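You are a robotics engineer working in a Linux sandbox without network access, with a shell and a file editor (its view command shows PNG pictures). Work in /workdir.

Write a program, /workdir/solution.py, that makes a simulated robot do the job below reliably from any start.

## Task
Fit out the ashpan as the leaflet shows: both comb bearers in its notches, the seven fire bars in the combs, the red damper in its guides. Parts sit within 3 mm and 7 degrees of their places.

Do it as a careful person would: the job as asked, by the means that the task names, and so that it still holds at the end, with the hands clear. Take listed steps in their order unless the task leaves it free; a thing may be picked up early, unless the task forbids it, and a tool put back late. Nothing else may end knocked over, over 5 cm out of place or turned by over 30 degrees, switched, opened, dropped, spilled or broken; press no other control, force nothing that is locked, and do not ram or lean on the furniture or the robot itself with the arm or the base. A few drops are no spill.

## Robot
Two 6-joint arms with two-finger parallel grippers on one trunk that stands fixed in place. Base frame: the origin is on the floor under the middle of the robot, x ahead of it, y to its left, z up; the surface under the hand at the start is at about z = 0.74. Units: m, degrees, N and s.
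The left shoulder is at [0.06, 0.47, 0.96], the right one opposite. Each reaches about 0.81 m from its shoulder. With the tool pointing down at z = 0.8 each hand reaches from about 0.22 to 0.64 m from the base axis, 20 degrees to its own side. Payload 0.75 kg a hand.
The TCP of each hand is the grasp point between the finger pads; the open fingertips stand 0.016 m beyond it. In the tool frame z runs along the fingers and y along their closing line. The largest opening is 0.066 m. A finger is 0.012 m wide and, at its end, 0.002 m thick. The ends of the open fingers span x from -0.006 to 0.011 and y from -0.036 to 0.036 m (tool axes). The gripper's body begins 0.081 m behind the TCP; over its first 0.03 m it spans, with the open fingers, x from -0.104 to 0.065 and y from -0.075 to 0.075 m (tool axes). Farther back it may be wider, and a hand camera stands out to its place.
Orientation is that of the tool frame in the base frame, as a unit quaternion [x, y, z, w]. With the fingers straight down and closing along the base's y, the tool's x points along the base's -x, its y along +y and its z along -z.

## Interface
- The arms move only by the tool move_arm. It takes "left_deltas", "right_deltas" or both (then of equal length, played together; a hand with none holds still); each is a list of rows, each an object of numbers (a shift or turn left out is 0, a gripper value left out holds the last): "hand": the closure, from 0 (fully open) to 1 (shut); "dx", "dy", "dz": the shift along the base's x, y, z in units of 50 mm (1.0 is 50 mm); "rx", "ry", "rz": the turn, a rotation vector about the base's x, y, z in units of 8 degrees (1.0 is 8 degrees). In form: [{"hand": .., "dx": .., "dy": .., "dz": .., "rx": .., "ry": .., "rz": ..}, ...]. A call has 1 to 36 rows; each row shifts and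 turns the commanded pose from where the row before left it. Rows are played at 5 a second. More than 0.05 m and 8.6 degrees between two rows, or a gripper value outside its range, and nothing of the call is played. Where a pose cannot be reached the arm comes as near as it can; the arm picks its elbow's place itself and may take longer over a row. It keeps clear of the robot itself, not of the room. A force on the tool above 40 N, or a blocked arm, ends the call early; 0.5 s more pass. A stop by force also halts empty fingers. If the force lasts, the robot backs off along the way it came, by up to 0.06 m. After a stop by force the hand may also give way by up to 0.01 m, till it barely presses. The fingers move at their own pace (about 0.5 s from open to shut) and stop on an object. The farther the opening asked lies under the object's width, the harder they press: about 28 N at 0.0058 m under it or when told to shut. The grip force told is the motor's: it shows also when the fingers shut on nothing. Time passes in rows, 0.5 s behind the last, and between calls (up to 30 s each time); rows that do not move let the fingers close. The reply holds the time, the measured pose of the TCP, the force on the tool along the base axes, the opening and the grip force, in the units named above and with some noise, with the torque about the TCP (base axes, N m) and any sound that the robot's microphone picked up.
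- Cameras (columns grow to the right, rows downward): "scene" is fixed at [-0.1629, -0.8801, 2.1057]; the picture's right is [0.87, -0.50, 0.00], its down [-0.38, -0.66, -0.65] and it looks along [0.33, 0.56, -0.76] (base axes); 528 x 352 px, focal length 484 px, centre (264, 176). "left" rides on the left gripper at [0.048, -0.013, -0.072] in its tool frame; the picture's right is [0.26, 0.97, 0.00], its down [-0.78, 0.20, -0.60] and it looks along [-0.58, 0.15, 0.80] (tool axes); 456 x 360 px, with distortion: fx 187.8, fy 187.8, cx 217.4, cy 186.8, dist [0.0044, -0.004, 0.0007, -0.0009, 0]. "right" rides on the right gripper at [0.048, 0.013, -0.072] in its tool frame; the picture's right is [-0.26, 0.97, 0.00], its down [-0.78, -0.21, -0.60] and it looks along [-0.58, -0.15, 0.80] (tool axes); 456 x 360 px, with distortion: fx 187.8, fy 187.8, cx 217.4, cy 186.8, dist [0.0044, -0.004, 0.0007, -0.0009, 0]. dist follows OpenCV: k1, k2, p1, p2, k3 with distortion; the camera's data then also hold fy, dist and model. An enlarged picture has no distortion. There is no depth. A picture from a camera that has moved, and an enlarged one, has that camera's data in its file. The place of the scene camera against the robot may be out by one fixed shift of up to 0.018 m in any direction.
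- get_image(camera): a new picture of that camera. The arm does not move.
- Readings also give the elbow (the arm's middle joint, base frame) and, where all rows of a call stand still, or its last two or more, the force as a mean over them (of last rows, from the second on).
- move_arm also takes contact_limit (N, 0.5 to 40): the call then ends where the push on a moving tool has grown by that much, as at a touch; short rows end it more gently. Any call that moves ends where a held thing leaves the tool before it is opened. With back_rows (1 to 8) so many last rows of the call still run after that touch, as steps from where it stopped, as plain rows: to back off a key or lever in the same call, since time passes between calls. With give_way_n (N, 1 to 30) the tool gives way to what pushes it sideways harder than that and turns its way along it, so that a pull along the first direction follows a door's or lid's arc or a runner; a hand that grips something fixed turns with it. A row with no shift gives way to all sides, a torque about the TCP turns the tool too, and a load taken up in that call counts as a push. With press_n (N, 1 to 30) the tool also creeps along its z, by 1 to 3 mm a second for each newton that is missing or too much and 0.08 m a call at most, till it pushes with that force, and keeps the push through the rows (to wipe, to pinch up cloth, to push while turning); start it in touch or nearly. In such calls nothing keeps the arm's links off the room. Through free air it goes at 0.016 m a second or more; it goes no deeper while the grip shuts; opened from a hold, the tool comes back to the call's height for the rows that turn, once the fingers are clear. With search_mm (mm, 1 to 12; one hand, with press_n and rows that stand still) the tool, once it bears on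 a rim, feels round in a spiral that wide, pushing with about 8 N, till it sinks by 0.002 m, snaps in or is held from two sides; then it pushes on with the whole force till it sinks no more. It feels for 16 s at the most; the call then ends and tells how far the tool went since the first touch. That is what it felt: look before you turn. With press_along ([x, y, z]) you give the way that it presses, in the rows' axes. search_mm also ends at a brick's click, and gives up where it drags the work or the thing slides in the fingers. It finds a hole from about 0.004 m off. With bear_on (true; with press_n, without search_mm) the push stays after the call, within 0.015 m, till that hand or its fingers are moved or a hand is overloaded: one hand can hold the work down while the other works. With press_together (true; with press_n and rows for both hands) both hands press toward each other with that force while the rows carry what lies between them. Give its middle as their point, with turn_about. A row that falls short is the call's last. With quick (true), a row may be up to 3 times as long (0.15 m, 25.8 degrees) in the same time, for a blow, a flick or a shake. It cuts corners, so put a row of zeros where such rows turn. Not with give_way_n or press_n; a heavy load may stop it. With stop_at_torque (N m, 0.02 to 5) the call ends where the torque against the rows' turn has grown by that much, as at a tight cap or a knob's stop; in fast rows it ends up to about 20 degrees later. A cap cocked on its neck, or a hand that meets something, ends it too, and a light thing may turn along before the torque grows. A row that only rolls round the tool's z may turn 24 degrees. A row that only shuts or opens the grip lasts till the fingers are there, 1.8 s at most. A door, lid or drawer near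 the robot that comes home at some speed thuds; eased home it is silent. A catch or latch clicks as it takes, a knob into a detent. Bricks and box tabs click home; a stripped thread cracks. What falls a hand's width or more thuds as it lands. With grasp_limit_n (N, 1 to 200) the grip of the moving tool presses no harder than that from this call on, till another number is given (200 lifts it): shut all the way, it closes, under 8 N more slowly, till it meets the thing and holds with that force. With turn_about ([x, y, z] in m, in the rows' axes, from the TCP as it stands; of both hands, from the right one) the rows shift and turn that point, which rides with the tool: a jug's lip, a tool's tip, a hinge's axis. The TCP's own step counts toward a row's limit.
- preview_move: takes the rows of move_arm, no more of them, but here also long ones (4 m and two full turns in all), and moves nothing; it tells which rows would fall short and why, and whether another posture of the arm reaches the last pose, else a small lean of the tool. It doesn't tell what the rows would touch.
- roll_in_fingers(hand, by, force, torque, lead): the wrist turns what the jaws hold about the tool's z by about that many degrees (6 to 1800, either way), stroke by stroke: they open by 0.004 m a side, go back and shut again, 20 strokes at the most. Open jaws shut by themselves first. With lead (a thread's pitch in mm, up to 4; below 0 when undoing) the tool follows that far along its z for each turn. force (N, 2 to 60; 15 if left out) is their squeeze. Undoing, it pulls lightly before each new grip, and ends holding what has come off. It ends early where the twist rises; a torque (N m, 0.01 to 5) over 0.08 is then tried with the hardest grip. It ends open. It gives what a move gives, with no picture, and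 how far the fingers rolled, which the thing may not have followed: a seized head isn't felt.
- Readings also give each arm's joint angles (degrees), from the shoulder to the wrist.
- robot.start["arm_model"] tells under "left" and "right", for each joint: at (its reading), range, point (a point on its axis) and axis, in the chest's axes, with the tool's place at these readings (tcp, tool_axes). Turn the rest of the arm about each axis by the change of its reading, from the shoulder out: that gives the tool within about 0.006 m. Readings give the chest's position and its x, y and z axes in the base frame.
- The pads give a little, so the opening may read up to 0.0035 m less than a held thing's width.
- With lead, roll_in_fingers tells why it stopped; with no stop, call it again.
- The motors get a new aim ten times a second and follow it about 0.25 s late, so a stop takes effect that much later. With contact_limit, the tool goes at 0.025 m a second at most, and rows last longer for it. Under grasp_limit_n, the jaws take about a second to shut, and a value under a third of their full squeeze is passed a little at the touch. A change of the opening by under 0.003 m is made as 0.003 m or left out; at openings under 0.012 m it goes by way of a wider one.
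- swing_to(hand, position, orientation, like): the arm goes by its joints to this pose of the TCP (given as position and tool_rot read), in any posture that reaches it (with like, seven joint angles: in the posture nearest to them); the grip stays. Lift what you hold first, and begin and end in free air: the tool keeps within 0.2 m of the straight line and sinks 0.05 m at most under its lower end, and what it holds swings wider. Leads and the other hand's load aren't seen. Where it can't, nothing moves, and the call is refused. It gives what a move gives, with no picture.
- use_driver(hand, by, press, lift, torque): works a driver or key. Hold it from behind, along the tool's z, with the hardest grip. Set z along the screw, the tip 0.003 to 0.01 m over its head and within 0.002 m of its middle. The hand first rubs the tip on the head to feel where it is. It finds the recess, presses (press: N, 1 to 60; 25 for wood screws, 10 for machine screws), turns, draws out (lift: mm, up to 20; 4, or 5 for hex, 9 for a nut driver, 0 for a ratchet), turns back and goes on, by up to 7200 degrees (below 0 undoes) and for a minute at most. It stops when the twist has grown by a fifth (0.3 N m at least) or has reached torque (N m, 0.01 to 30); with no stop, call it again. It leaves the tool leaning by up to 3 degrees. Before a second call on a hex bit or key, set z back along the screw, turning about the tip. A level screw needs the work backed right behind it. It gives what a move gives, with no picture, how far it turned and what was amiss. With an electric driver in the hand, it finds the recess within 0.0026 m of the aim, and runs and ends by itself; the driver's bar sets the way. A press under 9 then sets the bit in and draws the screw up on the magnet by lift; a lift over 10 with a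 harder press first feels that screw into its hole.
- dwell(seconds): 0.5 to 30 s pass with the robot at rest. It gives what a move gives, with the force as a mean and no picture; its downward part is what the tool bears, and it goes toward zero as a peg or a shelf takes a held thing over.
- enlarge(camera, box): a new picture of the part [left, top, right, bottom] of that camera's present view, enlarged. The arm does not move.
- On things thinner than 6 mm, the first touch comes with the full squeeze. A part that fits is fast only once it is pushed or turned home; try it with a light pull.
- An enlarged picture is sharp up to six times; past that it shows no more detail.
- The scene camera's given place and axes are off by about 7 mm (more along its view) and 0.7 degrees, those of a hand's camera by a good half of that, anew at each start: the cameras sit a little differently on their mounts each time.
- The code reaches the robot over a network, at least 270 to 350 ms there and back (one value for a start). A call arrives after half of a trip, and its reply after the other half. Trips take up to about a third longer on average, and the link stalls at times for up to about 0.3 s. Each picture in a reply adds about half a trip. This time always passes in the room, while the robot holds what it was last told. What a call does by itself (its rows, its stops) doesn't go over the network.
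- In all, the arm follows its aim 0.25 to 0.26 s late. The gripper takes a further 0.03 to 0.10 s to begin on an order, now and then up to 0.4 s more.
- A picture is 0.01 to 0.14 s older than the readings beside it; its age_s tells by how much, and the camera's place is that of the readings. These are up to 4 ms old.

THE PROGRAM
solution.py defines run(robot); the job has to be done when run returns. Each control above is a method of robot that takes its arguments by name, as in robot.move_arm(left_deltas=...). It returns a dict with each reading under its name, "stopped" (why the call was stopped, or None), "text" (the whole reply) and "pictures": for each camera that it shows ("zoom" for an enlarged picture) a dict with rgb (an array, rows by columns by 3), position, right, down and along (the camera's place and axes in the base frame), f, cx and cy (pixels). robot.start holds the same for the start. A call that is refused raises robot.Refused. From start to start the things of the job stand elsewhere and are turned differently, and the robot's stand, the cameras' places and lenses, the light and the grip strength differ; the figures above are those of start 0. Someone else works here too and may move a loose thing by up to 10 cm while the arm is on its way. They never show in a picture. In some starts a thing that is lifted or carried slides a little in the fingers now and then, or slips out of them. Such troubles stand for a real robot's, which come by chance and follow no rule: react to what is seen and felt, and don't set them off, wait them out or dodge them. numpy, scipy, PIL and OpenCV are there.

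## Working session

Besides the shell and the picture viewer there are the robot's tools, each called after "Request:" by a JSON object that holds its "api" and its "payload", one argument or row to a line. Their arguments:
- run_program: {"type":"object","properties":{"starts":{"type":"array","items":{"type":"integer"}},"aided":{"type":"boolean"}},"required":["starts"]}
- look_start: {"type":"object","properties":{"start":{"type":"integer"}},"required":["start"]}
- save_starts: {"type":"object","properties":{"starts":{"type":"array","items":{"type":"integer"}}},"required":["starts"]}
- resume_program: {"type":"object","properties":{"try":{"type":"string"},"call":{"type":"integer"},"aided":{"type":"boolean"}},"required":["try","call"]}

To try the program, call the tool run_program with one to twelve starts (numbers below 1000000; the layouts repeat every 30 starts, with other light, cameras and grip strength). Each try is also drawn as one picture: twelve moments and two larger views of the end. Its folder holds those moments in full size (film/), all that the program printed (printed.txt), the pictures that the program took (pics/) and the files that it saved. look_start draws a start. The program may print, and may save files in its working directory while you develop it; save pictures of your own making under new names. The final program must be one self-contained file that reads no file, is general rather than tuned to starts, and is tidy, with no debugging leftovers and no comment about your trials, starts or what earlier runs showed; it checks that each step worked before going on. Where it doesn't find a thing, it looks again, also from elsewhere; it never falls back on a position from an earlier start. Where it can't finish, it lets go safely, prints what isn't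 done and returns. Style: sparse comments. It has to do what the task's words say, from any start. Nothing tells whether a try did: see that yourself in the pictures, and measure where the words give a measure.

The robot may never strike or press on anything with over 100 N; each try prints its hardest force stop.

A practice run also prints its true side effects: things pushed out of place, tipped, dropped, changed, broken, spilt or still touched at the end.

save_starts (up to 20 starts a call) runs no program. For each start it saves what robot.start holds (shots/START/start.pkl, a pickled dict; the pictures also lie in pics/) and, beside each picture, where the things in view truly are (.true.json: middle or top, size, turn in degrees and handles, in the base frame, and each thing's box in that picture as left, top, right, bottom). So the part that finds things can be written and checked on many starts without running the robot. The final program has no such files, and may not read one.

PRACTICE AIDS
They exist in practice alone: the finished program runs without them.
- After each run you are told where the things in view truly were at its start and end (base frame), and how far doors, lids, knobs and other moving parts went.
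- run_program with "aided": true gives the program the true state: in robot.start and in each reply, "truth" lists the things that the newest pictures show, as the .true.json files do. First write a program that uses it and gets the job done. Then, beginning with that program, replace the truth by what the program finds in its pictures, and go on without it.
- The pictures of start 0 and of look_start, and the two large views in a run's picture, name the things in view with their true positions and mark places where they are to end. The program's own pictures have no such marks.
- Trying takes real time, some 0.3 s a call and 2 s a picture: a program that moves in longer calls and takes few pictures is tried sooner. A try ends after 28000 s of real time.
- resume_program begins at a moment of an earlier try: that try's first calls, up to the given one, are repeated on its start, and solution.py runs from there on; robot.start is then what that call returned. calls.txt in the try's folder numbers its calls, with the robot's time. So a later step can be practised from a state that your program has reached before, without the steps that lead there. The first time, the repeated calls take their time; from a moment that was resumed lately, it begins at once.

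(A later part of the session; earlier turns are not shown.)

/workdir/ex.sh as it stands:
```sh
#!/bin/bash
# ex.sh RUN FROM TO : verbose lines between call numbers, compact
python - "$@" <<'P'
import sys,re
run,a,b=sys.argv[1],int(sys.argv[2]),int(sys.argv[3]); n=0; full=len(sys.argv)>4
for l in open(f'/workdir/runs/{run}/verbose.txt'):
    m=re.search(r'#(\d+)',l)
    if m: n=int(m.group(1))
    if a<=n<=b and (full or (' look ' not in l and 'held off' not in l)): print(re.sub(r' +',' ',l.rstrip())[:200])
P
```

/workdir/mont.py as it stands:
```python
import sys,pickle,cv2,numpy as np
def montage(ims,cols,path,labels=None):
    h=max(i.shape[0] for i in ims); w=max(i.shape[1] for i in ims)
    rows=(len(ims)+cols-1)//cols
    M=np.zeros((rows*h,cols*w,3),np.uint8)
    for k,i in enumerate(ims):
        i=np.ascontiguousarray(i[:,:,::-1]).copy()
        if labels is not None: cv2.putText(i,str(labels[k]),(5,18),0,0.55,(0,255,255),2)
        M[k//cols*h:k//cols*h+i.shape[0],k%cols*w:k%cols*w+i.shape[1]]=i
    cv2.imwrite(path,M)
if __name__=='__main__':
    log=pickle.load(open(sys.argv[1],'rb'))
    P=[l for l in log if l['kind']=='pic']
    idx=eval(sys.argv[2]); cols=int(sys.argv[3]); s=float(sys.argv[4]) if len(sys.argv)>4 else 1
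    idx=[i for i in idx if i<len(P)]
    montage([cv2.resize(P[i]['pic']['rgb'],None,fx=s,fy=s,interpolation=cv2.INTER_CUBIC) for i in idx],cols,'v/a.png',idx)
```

```bash
cd /workdir && cat dev_hooks.py | head -150; ls runs/023_start61; grep -n "Looking\|Not done" runs/023_start61/printed.txt | head -30
```

```text
import builtins, time, resource
Job.MOST_SETBACKS=8
VERB=open('verbose.txt','w')
def say(*a):
    builtins.print(*a); builtins.print('!!',*a,file=VERB,flush=True)
def note(*a,**k): builtins.print(*a,file=VERB,flush=True)
STATE={'job':None}
def ncall(): return len(STATE['job'].rig.robot.log)-1
def print(*a): say('#%d'%ncall(),*[str(x)[:110] for x in a])
def draw(pic,rig,scale=1.3):
    im=cv2.resize((pic.rgb*np.where(pic.free,1,.75)[:,:,None]).astype(np.uint8),None,fx=scale,fy=scale,interpolation=cv2.INTER_CUBIC)
    now,pic.arm.joints.q=pic.arm.joints.q,pic.q
    for t in rig.things:
        if t.known:
            e=rig.edges(pic,t); col=(0,255,0) if pic.support.get(t,(0,))[0]>=ENOUGH[t.kind] else (255,0,255)
            for u in pic.project(apply(invert(pic.arm.camera.pose())@t.pose(),e.points))*scale: im[int(u[1]),int(u[0])]=col
    pic.arm.joints.q=now
    return im
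def name_of(t): return t.kind[:3]+str(STATE['job'].rig.things.index(t))
def hook(cls,name,after,before=None):
    f=getattr(cls,name)
    def g(self,*a,**k):
        if before: before(self,*a,**k)
        out=f(self,*a,**k)
        if after: after(self,out,*a,**k)
        return out
    setattr(cls,name,g)
hook(Job,'__init__',lambda j,o,r: STATE.update(job=j))
def keep(pic,rig):
    NOTES.append(('look',pic.n,cv2.imencode('.jpg',draw(pic,rig)[:,:,::-1],[1,90])[1].tobytes(),[(t.kind,t.pose(),t.known) for t in rig.things]))
hook(Rig,'snap',lambda r,pic,*a: setattr(pic,'n',ncall()))
def held_note(tag):
    for h in STATE['job'].rig.arms:
        if h.held:
            g=h.grip.tilted(0)
            note('      held %s'%tag,step_between(np.eye(4),invert(g.pinch)@g.local@h.held.local@g.pinch)/spread(1,1),'doubt',h.held.doubt(h.tool)/spread(1,1))
def after_look(sc,pic,arm,*a,**k):
    if sc.rig.known(): keep(pic,sc.rig)
    note('  #%d look'%pic.n,arm.side[0]+'z'*(pic.zoom-1),' '.join('%s:%.2f'%(name_of(t),s[0]) for t,s in pic.support.items()))
hook(Scout,'look',after_look)
def rpy(T): return Rotation.from_matrix(T[:3,:3]).as_euler('xyz',degrees=True).round()
def after_adopt(sc,new,finder,kinds,least):
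    for t in new: note('  adopt',least,name_of(t),(t.middle()/MM).round(),rpy(t.pose()))
hook(Scout,'adopt',after_adopt)
def after_search(sc,o,pics,*a):
    note('  searched; missing',[t.kind for t in sc.missing()],'cpu %.0f'%time.process_time(),'mem',resource.getrusage(0).ru_maxrss//1000)
    for p in pics[1:24:2]: keep(p,sc.rig)
hook(Scout,'search',after_search)
def before_review(sc,pics,things):
    note('  review',' '.join('%s:%.2f'%(name_of(t),support(pics,t,200)) for t in things))
hook(Scout,'review',None,before_review)
def after_reach(rig,o,arm,goal,*a,**k):
    r=rig.robot.log[-1][2]; note('  #%d reach'%ncall(),arm.side[0],'z %.1f'%((goal[2,3]-TABLE)/MM),'miss',step_between(goal,arm.tool.pose())[:3]/MM,'F',np.array(r[arm.side+'_contact_force']),'gap %.1f'%(arm.gap/MM))
hook(Rig,'reach',after_reach)
def after_gap(rig,out,arm,gap):
    r=rig.robot.log[-1][2]; note('  #%d gap'%ncall(),arm.side[0],'%.1f -> %.1f'%(gap/MM,arm.gap/MM),r[arm.side+'_grasp_force'],'t',r['time'])
hook(Rig,'set_gap',after_gap)
def gname(g):
    k,face,o,l,y=g.recipe; t=np.degrees(np.arcsin((invert(g.tilted(0).pinch)@g.pinch)[2,1]))
    return 'r%.0f%s o%.0f l%.0f'%(g.roll/DEG,"'"*face.cost,o,l)+(' t%.0f'%t if abs(t)>1 else '')
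hook(Handler,'take',None,lambda h,arm,part,grip,gap: note('TAKE #%d'%ncall(),name_of(part),arm.side,gname(grip),'gap %.0f'%(gap/MM),(part.middle()/MM).round(),rpy(part.pose())))
def seat_err(p,seat): return min((step_between(np.eye(4),invert(seat.pan.pose()@l@pose(p.shape.middle))@p.pose()@pose(p.shape.middle))/spread(1,1) for l in seat.locals),key=lambda v:np.abs(v[3:]).sum())
def before_put(h,arm,seat,local): STATE['put']=arm.held,seat; note('PUT #%d'%ncall(),seat.name,arm.side)
def after_put(h,out,arm,seat,local):
    p=STATE.pop('put')[0]; note('  SEATED',seat.name,seat_err(p,seat),'doubt',p.doubt(seat.pan)/spread(1,1))
hook(Handler,'put',after_put,before_put)
def after_load(h,o,arm,*a):
    held_note('')
    if 'put' in STATE: note('      to seat',seat_err(*STATE['put']))
hook(Handler,'check_load',after_load)
hook(Handler,'find_swing',lambda h,o,arm,pics: note('      swing found',[round(p.support.get(arm.held,(0,))[0],2) for p in pics]))
for nm in ('pass_on','set_down','lay_down','back_off'):
    hook(Handler,nm,None,lambda h,arm,*a,nm=nm: (nm!='back_off' or STATE['job'].calibrated) and (STATE.pop('put',None),note(nm.upper(),'#%d'%ncall(),arm.side)))
hook(Scout,'watch',lambda sc,o,arm,T,shape: note('  watch',o and (unit(apply(T,shape.middle)-arm.camera.pose()[:3,3])@T[:3,:3],round(np.linalg.norm(apply(T,shape.middle)-arm.camera.pose()[:3,3]),2))))
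def after_finish(job,o):
    for seat in job.scout.seats:
        e=[seat_err(p,seat) for p in job.rig.known() if p.kind==seat.kind]
        if e: note('FINAL',seat.name,min(e,key=lambda v:np.abs(v[:3]).sum()))
    note('cpu %.0f'%time.process_time(),'mem',resource.getrusage(0).ru_maxrss//1000)
hook(Job,'finish',after_finish)
hook(Handler,'pull_pan',lambda h,o,arm,grip,goal: note('  pulled; off goal',step_between(goal,h.pan.pose())/spread(1,1)),
     lambda h,arm,grip,goal: say('PULL #%d'%ncall(),arm.side,gname(grip),(step_between(h.pan.pose(),goal)/spread(1,1))[[0,1,5]]))
hook(Handler,'drag',None,lambda h,arm,part,touch,shift: say('DRAG #%d'%ncall(),name_of(part),arm.side,(part.middle()/MM).round(),rpy(part.pose()),'at',(apply(touch,TIP)/MM).round(),'by',(shift/MM).round()))
hook(Job,'take_stock',lambda j,o: note('  stock',' '.join('%s %s %s'%(name_of(t),(t.middle()/MM).round(),rpy(t.pose())) for t in j.rig.known() if j.spot is not None and not j.seated(t) and np.linalg.norm((t.middle()-j.spot)[:2])<.1)))
import os,re
START=int((re.findall(r'start(\d+)',os.getcwd()) or [-1])[-1]); note('cwd',os.getcwd())
if 100<=START<400:
    Job.MOST_SETBACKS=12
    DICE=np.random.default_rng(START); DROPPED=[]
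    def sabotage(h,o,arm,part,grip,gap):
        if part not in DROPPED and len(DROPPED)<5 and part.middle()[2]<TABLE+.12 and DICE.random()<{'bar':.5,'bearer':.7,'damper':1}[part.kind] and (part.kind!='bar' or len(DROPPED)<4):
            DROPPED.append(part); T=arm.tool.pose()
            off=np.r_[DICE.normal(size=2)*(4,3.5)*MM,-DICE.uniform(0,.015)]; turn=DICE.normal(size=3)*(4,5,1.5)*DEG
            say('DROP #%d'%ncall(),name_of(part),(off/MM).round(),(turn/DEG).round())
            h.rig.reach(arm,pose(T[:3,3]+off,turn)@pose(-T[:3,3])@T)
            h.rig.play(arm,[{'hand':1-(arm.gap+.008)/WIDEST},{},{},{},{'hand':1},{},{}])
    hook(Handler,'take',sabotage)
calls.txt
film
film.png
log.pkl
pics
printed.txt
solution.py
verbose.txt
3:#310 Looking again: stopped in row 7 (left hand): the force on the tool passed its limit at 40 N (the readings are from after the 
5:#385 Looking again: stopped in row 5 (left hand): the force on the tool passed its limit at 43 N (the readings are from after the 
7:#405 Looking again: stopped in row 6 (left hand): the force on the tool passed its limit at 41 N (the readings are from after the 
9:#426 Looking again: stopped in row 8 (left hand): the force on the tool passed its limit at 42 N (the readings are from after the 
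13:#487 Looking again: stopped in row 6 (left hand): the force on the tool passed its limit at 43 N (the readings are from after the 
15:#507 Looking again: stopped in row 6 (left hand): the force on the tool passed its limit at 52 N (the readings are from after the 
17:#527 Looking again: stopped in row 6 (left hand): the force on the tool passed its limit at 48 N (the readings are from after the 
19:#548 Looking again: stopped in row 7 (left hand): the force on the tool passed its limit at 40 N (the readings are from after the 
20:#552 Not done: fire bar 7, damper
```

```bash
cd /workdir && cat runs/023_start61/printed.txt | cut -c1-200; ./ex.sh 023_start61 270 430
```

```text
DRAG #281 bar11 left [187. 372. 755.] [ -2.   2. 107.] at [-21.  -1.   2.] by [76. 82.  0.]
DRAG #303 bar11 left [180. 369. 746.] [-85.   1. -76.] at [ 40.  -6. -13.] by [  5. -24.   0.]
#310 Looking again: stopped in row 7 (left hand): the force on the tool passed its limit at 40 N (the readings are from after the 
DRAG #379 bar11 left [185. 357. 745.] [-83.  -1. -75.] at [ 60.  -5. -13.] by [ 10. -47.   0.]
#385 Looking again: stopped in row 5 (left hand): the force on the tool passed its limit at 43 N (the readings are from after the 
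DRAG #399 bar11 left [185. 361. 744.] [-78.  -0. -74.] at [ 60.  -5. -13.] by [ 11. -39.   0.]
#405 Looking again: stopped in row 6 (left hand): the force on the tool passed its limit at 41 N (the readings are from after the 
DRAG #419 bar11 left [185. 364. 744.] [-80.  -1. -74.] at [ 40.  -7. -13.] by [23.  7.  0.]
#426 Looking again: stopped in row 8 (left hand): the force on the tool passed its limit at 42 N (the readings are from after the 
DRAG #440 bar11 left [180. 363. 746.] [-77.   1. -77.] at [ 40.  -7. -13.] by [31.  7.  0.]
DRAG #460 bar11 left [178. 363. 745.] [-82.  -0. -77.] at [ 40.  -7. -13.] by [-4. 16.  0.]
DRAG #481 bar11 left [202. 372. 742.] [ 81.   0. 111.] at [-60.   5. -13.] by [-20.  52.   0.]
#487 Looking again: stopped in row 6 (left hand): the force on the tool passed its limit at 43 N (the readings are from after the 
DRAG #501 bar11 left [201. 376. 745.] [ 81.  -1. 111.] at [-40.   5. -13.] by [-15.  -6.   0.]
#507 Looking again: stopped in row 6 (left hand): the force on the tool passed its limit at 52 N (the readings are from after the 
DRAG #521 bar11 left [202. 383. 744.] [-82.   1. -70.] at [ 60.  -5. -13.] by [-16.  45.   0.]
#527 Looking again: stopped in row 6 (left hand): the force on the tool passed its limit at 48 N (the readings are from after the 
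DRAG #541 bar11 left [202. 389. 744.] [-82.  -0. -70.] at [ 20.  -7. -13.] by [-8. 23.  0.]
#548 Looking again: stopped in row 7 (left hand): the force on the tool passed its limit at 40 N (the readings are from after the 
#552 Not done: fire bar 7, damper
 held [ 3.92 0.04 0.46 -1.54 -3.67 0.05] doubt [0.3 0.14 0.28 0.34 0.16 0.13]
 to seat [-4.06 -2.99 54.64 -0.22 0.08 -0.25]
 #271 reach l z 79.2 miss [0.59 0.21 0.33] F [ 0.2 0.1 -1.1] gap 11.1
 held [ 4.42 0.04 -0.07 -1.55 -3.97 -0.04] doubt [0.25 0.12 0.24 0.29 0.17 0.12]
 to seat [ 0.17 0.72 10.36 0.12 0.2 -0.39]
 #274 reach l z 68.8 miss [0.35 0.44 0.49] F [ 1.6 -0.5 -1.1] gap 11.1
 held [ 5.07 0. 0.82 -1.32 -2.95 -0.05] doubt [0.25 0.11 0.23 0.28 0.17 0.12]
 to seat [-0.21 0.51 2.01 -0.26 -0.84 -0.01]
 #277 gap l 17.1 -> 17.1 0.0 t 514.5
 #278 reach l z 129.3 miss [ 1.15 -0.77 -0.42] F [-0.3 0.3 -1.8] gap 17.1
 #279 gap l 40.0 -> 40.2 0.1 t 517.5
 SEATED fire bar 6 [-0.03 0.72 -0.07 0.95 0.03 0.22] doubt [0.19 0.16 0.2 0.32 0.18 0.14]
!! DRAG #281 bar11 left [187. 372. 755.] [ -2. 2. 107.] at [-21. -1. 2.] by [76. 82. 0.]
 #283 gap l 30.0 -> 30.0 0.0 t 530.1
 #286 gap l 0.0 -> 0.0 25.4 t 538.1
 #287 reach l z 53.6 miss [-2.44 -0.04 -0.08] F [ 1. -0.6 0.6] gap 0.0
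 #288 reach l z 34.6 miss [ 4.02 -1.87 -0.46] F [-1.2 0.5 1.2] gap 0.0
 #289 reach l z 34.6 miss [ 0.73 -0.96 0.38] F [-2.2 -0.4 1. ] gap 0.0
 #290 reach l z 35.0 miss [-0.42 0.09 0.75] F [-0.3 -0.2 -0.1] gap 0.0
 #291 reach l z 95.8 miss [ 1.94 -0.16 2.36] F [-0.5 0.2 -3.4] gap 0.0
BACK_OFF #291 left
BACK_OFF #291 right
 #292 gap l 66.0 -> 65.7 0.0 t 552.6
 #303 gap r 66.0 -> 66.0 0.1 t 572.9
 review pan0:nan rac1:0.63 rac2:nan bea3:nan bea4:nan bar5:nan bar6:nan bar7:nan bar8:nan bar9:nan bar10:nan dam12:nan
 adopt 1500 bar11 [179. 368. 746.] [-87. -0. -76.]
 review bar11:0.88
 searched; missing [] cpu 147 mem 478
 stock
!! DRAG #303 bar11 left [180. 369. 746.] [-85. 1. -76.] at [ 40. -6. -13.] by [ 5. -24. 0.]
 #304 gap l 30.0 -> 29.7 0.0 t 585.6
 #307 gap l 0.0 -> 0.0 26.4 t 593.4
 #308 reach l z 36.2 miss [-0.28 0.2 0.2 ] F [ 0.7 -0.5 2.3] gap 0.0
 #309 reach l z 17.2 miss [-0.39 1.06 10.59] F [-3.8 7.2 38. ] gap 0.0
!! #310 Looking again: stopped in row 7 (left hand): the force on the tool passed its limit at 40 N (the readings are from after the
BACK_OFF #310 left
 #311 gap l 12.5 -> 12.0 0.0 t 601.2
 #313 reach l z 84.6 miss [-1.59 1.3 0.61] F [-0.2 0.4 -1.4] gap 12.0
BACK_OFF #313 right
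 #314 gap l 66.0 -> 65.7 0.0 t 605.9
 review pan0:0.67 rac1:0.63 rac2:nan bea3:nan bea4:nan bar5:nan bar6:nan bar7:nan bar8:nan bar9:nan bar10:nan dam12:nan
 review
 review
 review
 review
 searched; missing ['bar'] cpu 164 mem 478
 review pan0:0.77 rac1:0.65 rac2:0.62 bea3:0.63 bea4:0.65 bar5:0.88 bar6:0.89 bar7:0.81 bar8:0.89 bar9:0.88 bar10:0.81 dam12:0.47
 adopt 1500 bar11 [185. 357. 747.] [-82. 0. -75.]
 review bar11:0.64
 searched; missing [] cpu 192 mem 478
 stock bar11 [185. 357. 745.] [-83. -1. -75.]
!! DRAG #379 bar11 left [185. 357. 745.] [-83. -1. -75.] at [ 60. -5. -13.] by [ 10. -47. 0.]
 #380 gap l 30.0 -> 29.7 0.1 t 742.9
 #383 gap l 0.0 -> 0.0 25.7 t 749.2
 #384 reach l z 38.5 miss [-1.76 1.97 -2.14] F [ 0.4 -0.3 1.1] gap 0.0
!! #385 Looking again: stopped in row 5 (left hand): the force on the tool passed its limit at 43 N (the readings are from after the
BACK_OFF #385 left
 #386 gap l 12.5 -> 12.0 0.1 t 754.1
 #388 reach l z 87.6 miss [-0.28 -0.8 0.24] F [-0.1 0. -2.9] gap 12.0
BACK_OFF #388 right
 #389 gap l 66.0 -> 65.7 0.1 t 759.0
 review pan0:0.68 rac1:0.67 rac2:nan bea3:nan bea4:nan bar5:nan bar6:nan bar7:nan bar8:nan bar9:nan bar10:nan dam12:nan
 review
 adopt 800 bar11 [185. 361. 744.] [-74. -0. -75.]
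 review bar11:0.57
 searched; missing [] cpu 201 mem 478
 stock bar11 [185. 361. 744.] [-78. -0. -74.]
!! DRAG #399 bar11 left [185. 361. 744.] [-78. -0. -74.] at [ 60. -5. -13.] by [ 11. -39. 0.]
 #400 gap l 30.0 -> 29.7 0.0 t 787.2
 #403 gap l 0.0 -> 0.0 26.3 t 794.9
 #404 reach l z 38.0 miss [ 0.16 -0.45 0.28] F [-2.4 1.8 1.4] gap 0.0
!! #405 Looking again: stopped in row 6 (left hand): the force on the tool passed its limit at 41 N (the readings are from after the
BACK_OFF #405 left
 #406 gap l 12.5 -> 11.7 0.2 t 800.2
 #408 reach l z 87.9 miss [ 0.67 -0.5 1.25] F [ 0.2 0.4 -1.7] gap 12.0
BACK_OFF #408 right
 #409 gap l 66.0 -> 66.0 0.1 t 804.9
 review pan0:0.68 rac1:0.67 rac2:nan bea3:nan bea4:nan bar5:nan bar6:nan bar7:nan bar8:nan bar9:nan bar10:nan dam12:nan
 review
 adopt 800 bar11 [185. 364. 745.] [-79. 1. -74.]
 review bar11:0.57
 searched; missing [] cpu 208 mem 478
 stock bar11 [185. 364. 744.] [-80. -1. -74.]
!! DRAG #419 bar11 left [185. 364. 744.] [-80. -1. -74.] at [ 40. -7. -13.] by [23. 7. 0.]
 #420 gap l 30.0 -> 30.0 0.0 t 833.1
 #423 gap l 0.0 -> 0.0 26.0 t 840.8
 #424 reach l z 37.2 miss [0.21 0.04 0.32] F [-2.9 1.1 1.4] gap 0.0
 #425 reach l z 18.2 miss [-6.07 -4.68 8.57] F [-9.4 -0.1 31.3] gap 0.0
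!! #426 Looking again: stopped in row 8 (left hand): the force on the tool passed its limit at 42 N (the readings are from after the
BACK_OFF #426 left
 #427 gap l 12.5 -> 12.0 0.0 t 848.6
 #429 reach l z 83.4 miss [ 0.2 -0.04 -1.17] F [-1.3 0.4 -1.9] gap 12.0
BACK_OFF #429 right
 #430 gap l 66.0 -> 66.0 0.1 t 853.5
```

View /workdir/runs/023_start61/film.png

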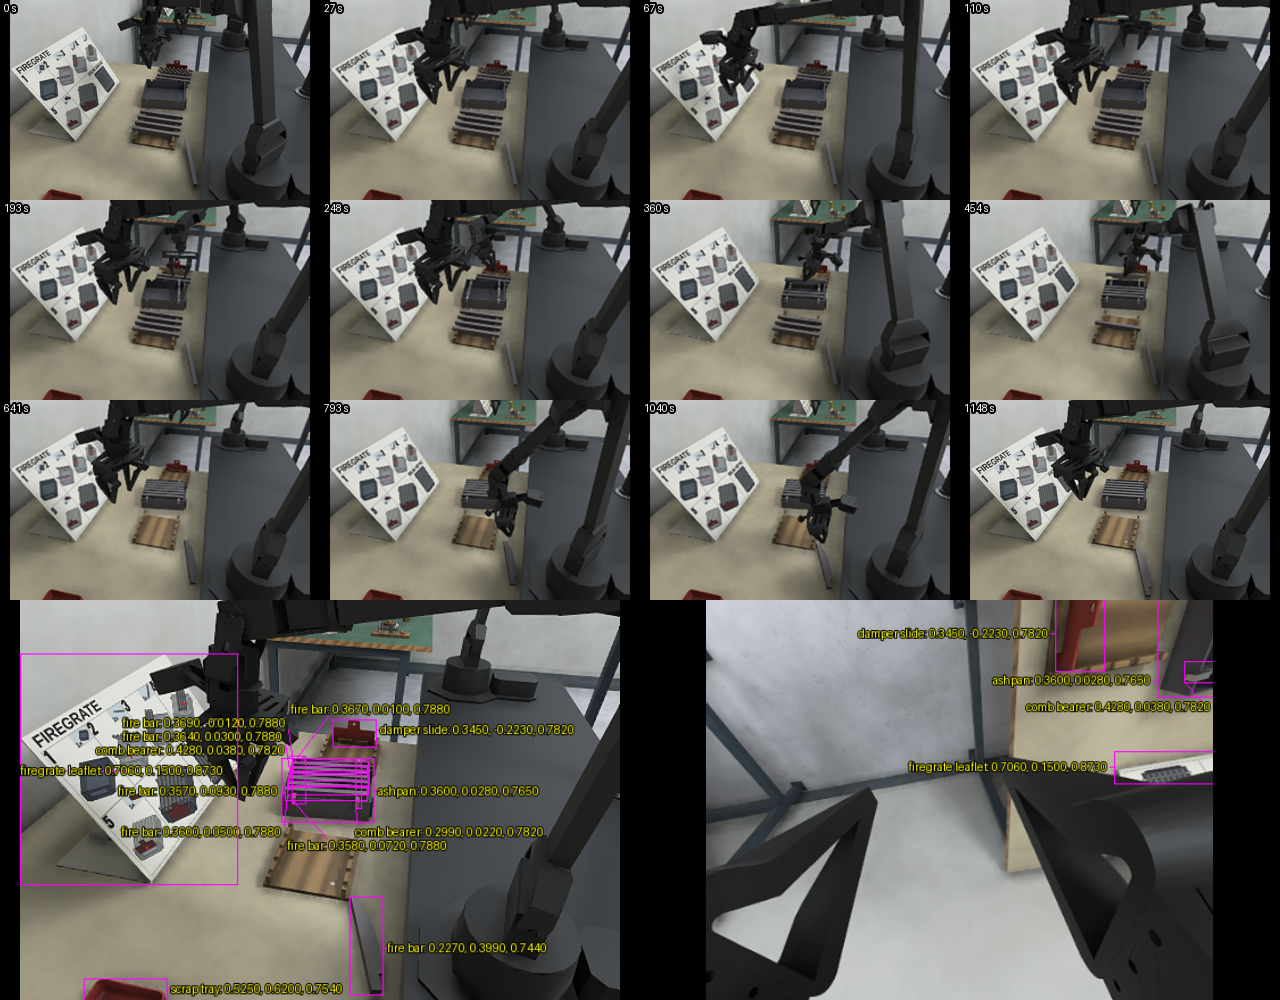

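```bash
cd /workdir && cat state.py; cat lib/b_belief.py | sed -n 1,110p; cat merge.py
```

```text
"""state.py RUN CALL... : replay a run with its own program, export the belief just before these calls"""
import sys,os,pickle,types,numpy as np,cv2,tempfile
def export(job):
    B=job.rig.belief; idx={id(f):i for i,f in enumerate(B.frames)}
    return dict(P=B.P.copy(),frames=[(None if f.local is None else f.local.copy(),idx.get(id(f.parent)),getattr(f,'known',None),getattr(f,'offset',None),getattr(f,'q',None)) for f in B.frames],
      backdrop=list(job.rig.backdrop),spot=job.spot,arms=[(a.gap,idx.get(id(a.held)),a.held and tuple(tuple(v) if isinstance(v,tuple) else v for v in a.grip.recipe),a.lag.gain.copy(),a.bias.copy()) for a in job.rig.arms],start=job.rig.robot.start)
def load(run,call,S):
    d=pickle.load(open(f'/workdir/st/{run}_{call}.pkl','rb'))
    class R: start=d['start']
    job=S.Job(R); B=job.rig.belief; B.P=d['P']
    for f,(local,parent,known,offset,q) in zip(B.frames,d['frames']):
        f.local,f.parent=local,None if parent is None else B.frames[parent]
        if known is not None: f.known=known
        if offset is not None: f.offset,f.q=offset,q
    job.rig.backdrop,job.spot,job.calibrated=d['backdrop'],d['spot'],True
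    for a,(gap,held,recipe,gain,bias) in zip(job.rig.arms,d['arms']):
        a.gap,a.lag.gain,a.bias=gap,gain,bias
        if held is not None: a.held=B.frames[held]; a.grip=S.Grip(recipe[0],S.Face(*recipe[1]),*recipe[2:]).moved(S.invert(a.held.local))
    return job
if __name__=='__main__':
    run,calls=sys.argv[1],[int(c) for c in sys.argv[2:]]
    src=open(f'/workdir/runs/{run}/solution.py').read().split('\nimport pickle, time, traceback')[0]
    d=f'/tmp/replay/{run}'; os.makedirs(d,exist_ok=True); os.chdir(d)
    S=types.ModuleType('S'); exec(src,S.__dict__); S.NOTES=[]; S.keep=lambda *a:None
    np.set_printoptions(precision=2,suppress=True,linewidth=200)
    log,_=pickle.load(open(f'/workdir/runs/{run}/log.pkl','rb'))
    def picture(p,i,c):
        return {**p,'rgb':cv2.imdecode(np.frombuffer(p['rgb'],np.uint8),1)}
    class Done(BaseException): pass
    class Seq:
        class Refused(Exception): pass
        start=log[0][2]; i=0
        @property
        def log(s): return log[:s.i+1]
        def __getattr__(s,name):
            def call(**k):
                s.i+=1
                if s.i in calls: pickle.dump(export(job),open(f'/workdir/st/{run}_{s.i}.pkl','wb')); print('saved',s.i,flush=True)
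                if s.i>=max(calls): raise Done
                n,_,r=log[s.i]; assert n==name,(s.i,n,name)
                if isinstance(r,tuple): raise s.Refused(r[1])
                return {**r,'pictures':{c:picture(p,s.i,c) for c,p in r['pictures'].items()}} if r.get('pictures') else r
            return call
    job=S.Job(Seq())
    try: job.work(); job.finish()
    except Done: pass


# ---------------------------------------------------------------- what is known, and how well

class Belief:
    """Kalman filter over the errors of all frames, six values to a frame."""
    SIZE = 6 * 40

    def __init__(self):
        self.frames = []
        self.P = np.zeros((self.SIZE, self.SIZE))

    def update(self, A, S, H, found):
        """Take in a pose error `found` with prior covariance S, information H and Jacobian A."""
        PA = self.P @ A.T
        change = PA @ np.linalg.solve(S, found)
        self.P -= PA @ np.linalg.solve(np.eye(6) + H @ S, H) @ PA.T
        self.P = (self.P + self.P.T) / 2
        for frame in self.frames:
            frame.nudge(change[frame.slot])


class Frame:
    def __init__(self, belief, parent, local, sigma):
        self.belief, self.slot = belief, slice(6 * len(belief.frames), 6 * len(belief.frames) + 6)
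        belief.frames.append(self)
        self.reset(parent, local, sigma)

    def reset(self, parent, local, sigma):
        self.parent, self.local = parent, local
        self.belief.P[self.slot] = self.belief.P[:, self.slot] = 0
        self.loosen(sigma)

    def loosen(self, sigma, axes=np.eye(6)):
        self.belief.P[self.slot, self.slot] += (axes * sigma ** 2) @ axes.T

    def nudge(self, change):
        self.local = self.local @ pose(change[:3], change[3:])

    def pose(self):
        return self.parent.pose() @ self.local if self.parent else self.local

    def twists(self):
        return adjoint(self.pose())

    def jacobian(self):
        J = self.parent.jacobian() if self.parent else np.zeros((6, Belief.SIZE))
        J[:, self.slot] += self.twists()
        return J

    def against(self, other):
        """Jacobian of this frame's error against another frame, in its own axes."""
        return adjoint(invert(self.pose())) @ (self.jacobian() - (other.jacobian() if other else 0))

    def doubt(self, other):
        A = self.against(other)
        return np.sqrt(np.diag(A @ self.belief.P @ A.T))

    def attach(self, parent):
        """Go with another parent from now on, keeping the pose and what is known about it."""
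        A = np.eye(Belief.SIZE)
        A[self.slot] = self.against(parent)
        self.belief.P = A @ self.belief.P @ A.T
        self.parent, self.local = parent, invert(parent.pose()) @ self.pose() if parent else self.pose()


class Thing(Frame):
    def __init__(self, belief, kind):
        super().__init__(belief, None, np.eye(4), np.zeros(6))
        self.kind, self.shape = kind, SHAPES[kind]
        self.known = False

    def solid(self):
        return self.shape, self.pose()

    def middle(self):
        return apply(self.pose(), self.shape.middle)


# ---------------------------------------------------------------- pictures

class Picture:
    def __init__(self, data):
        self.f, self.centre = data['f'], np.array([data['cx'], data['cy']])
        self.zoom = round(self.f / 188)
        rgb = data['rgb']
        if 'dist' in data:
            K = np.array([[self.f, 0, data['cx'] - 0.5], [0, data['fy'], data['cy'] - 0.5], [0, 0, 1]])
            maps = cv2.initUndistortRectifyMap(K, np.array(data['dist']), None, K, rgb.shape[1::-1], cv2.CV_32FC1)
            rgb = cv2.remap(rgb, *maps, cv2.INTER_CUBIC, borderMode=cv2.BORDER_REPLICATE)
        self.rgb = rgb
        self.size = np.array(rgb.shape[1::-1])
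        self.free, self.clues, self.support, self.claims = np.ones(rgb.shape[:2], bool), None, {}, {}
        self.told = pose(data['position'], Rotation.from_matrix(
            np.array([data['right'], data['down'], data['along']]).T).as_rotvec())

    @functools.lru_cache(2)
    def smooth(self):
        return cv2.GaussianBlur(self.rgb.astype(np.float32), (0, 0), 0.7)

    @functools.lru_cache(2)
    def log(self):
        return cv2.GaussianBlur(np.log(self.rgb.astype(np.float32) + 25), (0, 0), 0.9)

    def project(self, points):
        return points[..., :2] / np.maximum(points[..., 2:], MM) * self.f + self.centre

    def shows(self, points, masked=True):
        u = self.project(points)
        ok = (points[:, 2] > 0.02) & ((u > 4) & (u < self.size - 4)).all(1)
import glob,pickle,os
for f in glob.glob('/workdir/runs/*/stream.pkl'):
    out={'log':[],'note':[]}
    with open(f,'rb') as s:
        try:
            while True: k,e=pickle.load(s); out[k].append(e)
        except Exception: pass
    pickle.dump((out['log'],out['note']),open(f.replace('stream','log'),'wb')); os.remove(f)
```

```bash
cd /workdir && (time python state.py 023_start61 281 308) 2>&1 | tail -6 & (cd /workdir; python state.py 023_start62 190 199 200 2>&1 | tail -4); wait; cat runs/023_start62/printed.txt | cut -c1-200; ./ex.sh 023_start62 1 70 | head -60; ./ex.sh 023_start62 190 270 | head -70
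```

```text
saved 190
saved 199
#199 Looking again: no bar is in sight
saved 200
DRAG #303 bar11 left [180. 369. 746.] [-85.   1. -76.] at [ 40.  -6. -13.] by [  5. -24.   0.]
saved 308

real	2m17.364s
user	2m7.346s
sys	0m2.439s
#199 Looking again: no bar is in sight
#480 All parts are in their places.
 held [ 1.47 0.09 -1.23 5.04 0.42 0.03] doubt [0.26 0.12 0.27 0.32 0.18 0.11]
 to seat [ 0.28 0.74 13.6 0.03 0.12 0.03]
 #192 reach l z 70.3 miss [-1.31 0.68 -0.54] F [-3.8 4.3 -0.1] gap 11.1
 held [ 1.37 0.17 -1.51 5.23 0.28 0.04] doubt [0.25 0.11 0.26 0.31 0.18 0.11]
 to seat [ 1.28 -0.39 0.2 -0.15 -0.41 -0.04]
 #195 gap l 17.1 -> 17.0 0.0 t 359.6
 #196 reach l z 129.5 miss [ 0.7 -1.84 5.34] F [-1.8 0.7 -0.4] gap 17.0
 #197 gap l 40.0 -> 40.3 0.0 t 363.0
 SEATED fire bar 2 [ 0.65 -0.3 -0. -1.21 0.03 -0.04] doubt [0.19 0.17 0.21 0.32 0.19 0.15]
!! #199 Looking again: no bar is in sight
BACK_OFF #199 left
BACK_OFF #199 right
 #201 gap l 66.0 -> 65.9 0.2 t 369.6
 #212 gap r 66.0 -> 65.9 0.2 t 390.3
 review pan0:0.80 bea3:0.75 bea4:0.71 bar5:0.88 bar6:0.90 dam12:0.60
 review
 review
 review
 review
 searched; missing ['rack', 'rack', 'bar', 'bar', 'bar', 'bar', 'bar'] cpu 156 mem 459
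```

```bash
cd /workdir && grep -n "adopt\|review\|searched\|!!" runs/023_start62/verbose.txt | cut -c1-200 | head -60; cat ov.py; ls shots | head -40
```

```text
48:  adopt 1500 bea3 [ 484. -210.  775.] [  0.   0. 180.]
49:  adopt 1500 bea4 [ 484. -244.  775.] [ 0.  0. -1.]
50:  adopt 1500 bar5 [427. 370. 754.] [  0.   0. -45.]
51:  adopt 1500 bar6 [491. 227. 764.] [  0.   0. 179.]
52:  adopt 1500 dam12 [ 483. -277.  782.] [  0.   0. 179.]
53:  review bea3:0.69 bea4:0.65 bar5:0.84 bar6:0.76 dam12:0.59
54:  review 
55:  review 
56:  review 
57:  searched; missing ['rack', 'rack', 'bar', 'bar', 'bar', 'bar', 'bar'] cpu 113 mem 459
217:!! #199 Looking again: no bar is in sight
234:  review pan0:0.80 bea3:0.75 bea4:0.71 bar5:0.88 bar6:0.90 dam12:0.60
235:  review 
236:  review 
237:  review 
238:  review 
239:  searched; missing ['rack', 'rack', 'bar', 'bar', 'bar', 'bar', 'bar'] cpu 156 mem 459
276:  review pan0:0.78 bea3:0.73 bea4:0.70 bar5:0.87 bar6:0.89 dam12:0.50
277:  adopt 1500 bar7 [ 485. -148.  764.] [ 0.  0. -1.]
278:  adopt 1500 bar8 [488. 125. 763.] [ 0.  0. -1.]
279:  adopt 1500 bar9 [490. 158. 763.] [ 0.  0. -1.]
280:  adopt 1500 bar10 [ 485. -180.  764.] [  0.   0. 179.]
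281:  adopt 1500 bar11 [491. 191. 763.] [  0.   0. 179.]
282:  adopt 1500 rac1 [490. 192. 754.] [ 0.  0. -1.]
283:  adopt 1500 rac2 [ 484. -214.  754.] [  0.   0. 179.]
284:  review bar7:0.86 bar8:0.88 bar9:0.86 bar10:0.86 bar11:0.87 rac1:0.56 rac2:0.64
285:  searched; missing [] cpu 202 mem 459
545:  review bea3:0.66 bea4:0.59 bar5:0.89 bar6:0.86 bar7:0.87 bar8:0.88 bar9:0.89 bar10:0.90 bar11:0.91 dam12:0.75
548:!! #480 All parts are in their places.
import sys,pickle,cv2,glob,numpy as np
from mont import montage
log,N=pickle.load(open(glob.glob(f'runs/{sys.argv[1]}/log.pkl')[0],'rb'))
L={n[1]:n for n in N if n[0]=='look'}; want=eval(sys.argv[2])
L=[L[k] for k in want if k in L][:12]
montage([cv2.imdecode(np.frombuffer(n[2],np.uint8),1)[:,:,::-1] for n in L],3 if len(L)<=9 else 4,'v/a.png',[n[1] for n in L])
0
1
10
11
12
13
14
15
16
17
18
19
2
20
21
22
23
24
25
26
27
28
29
3
4
5
6
7
8
9
```

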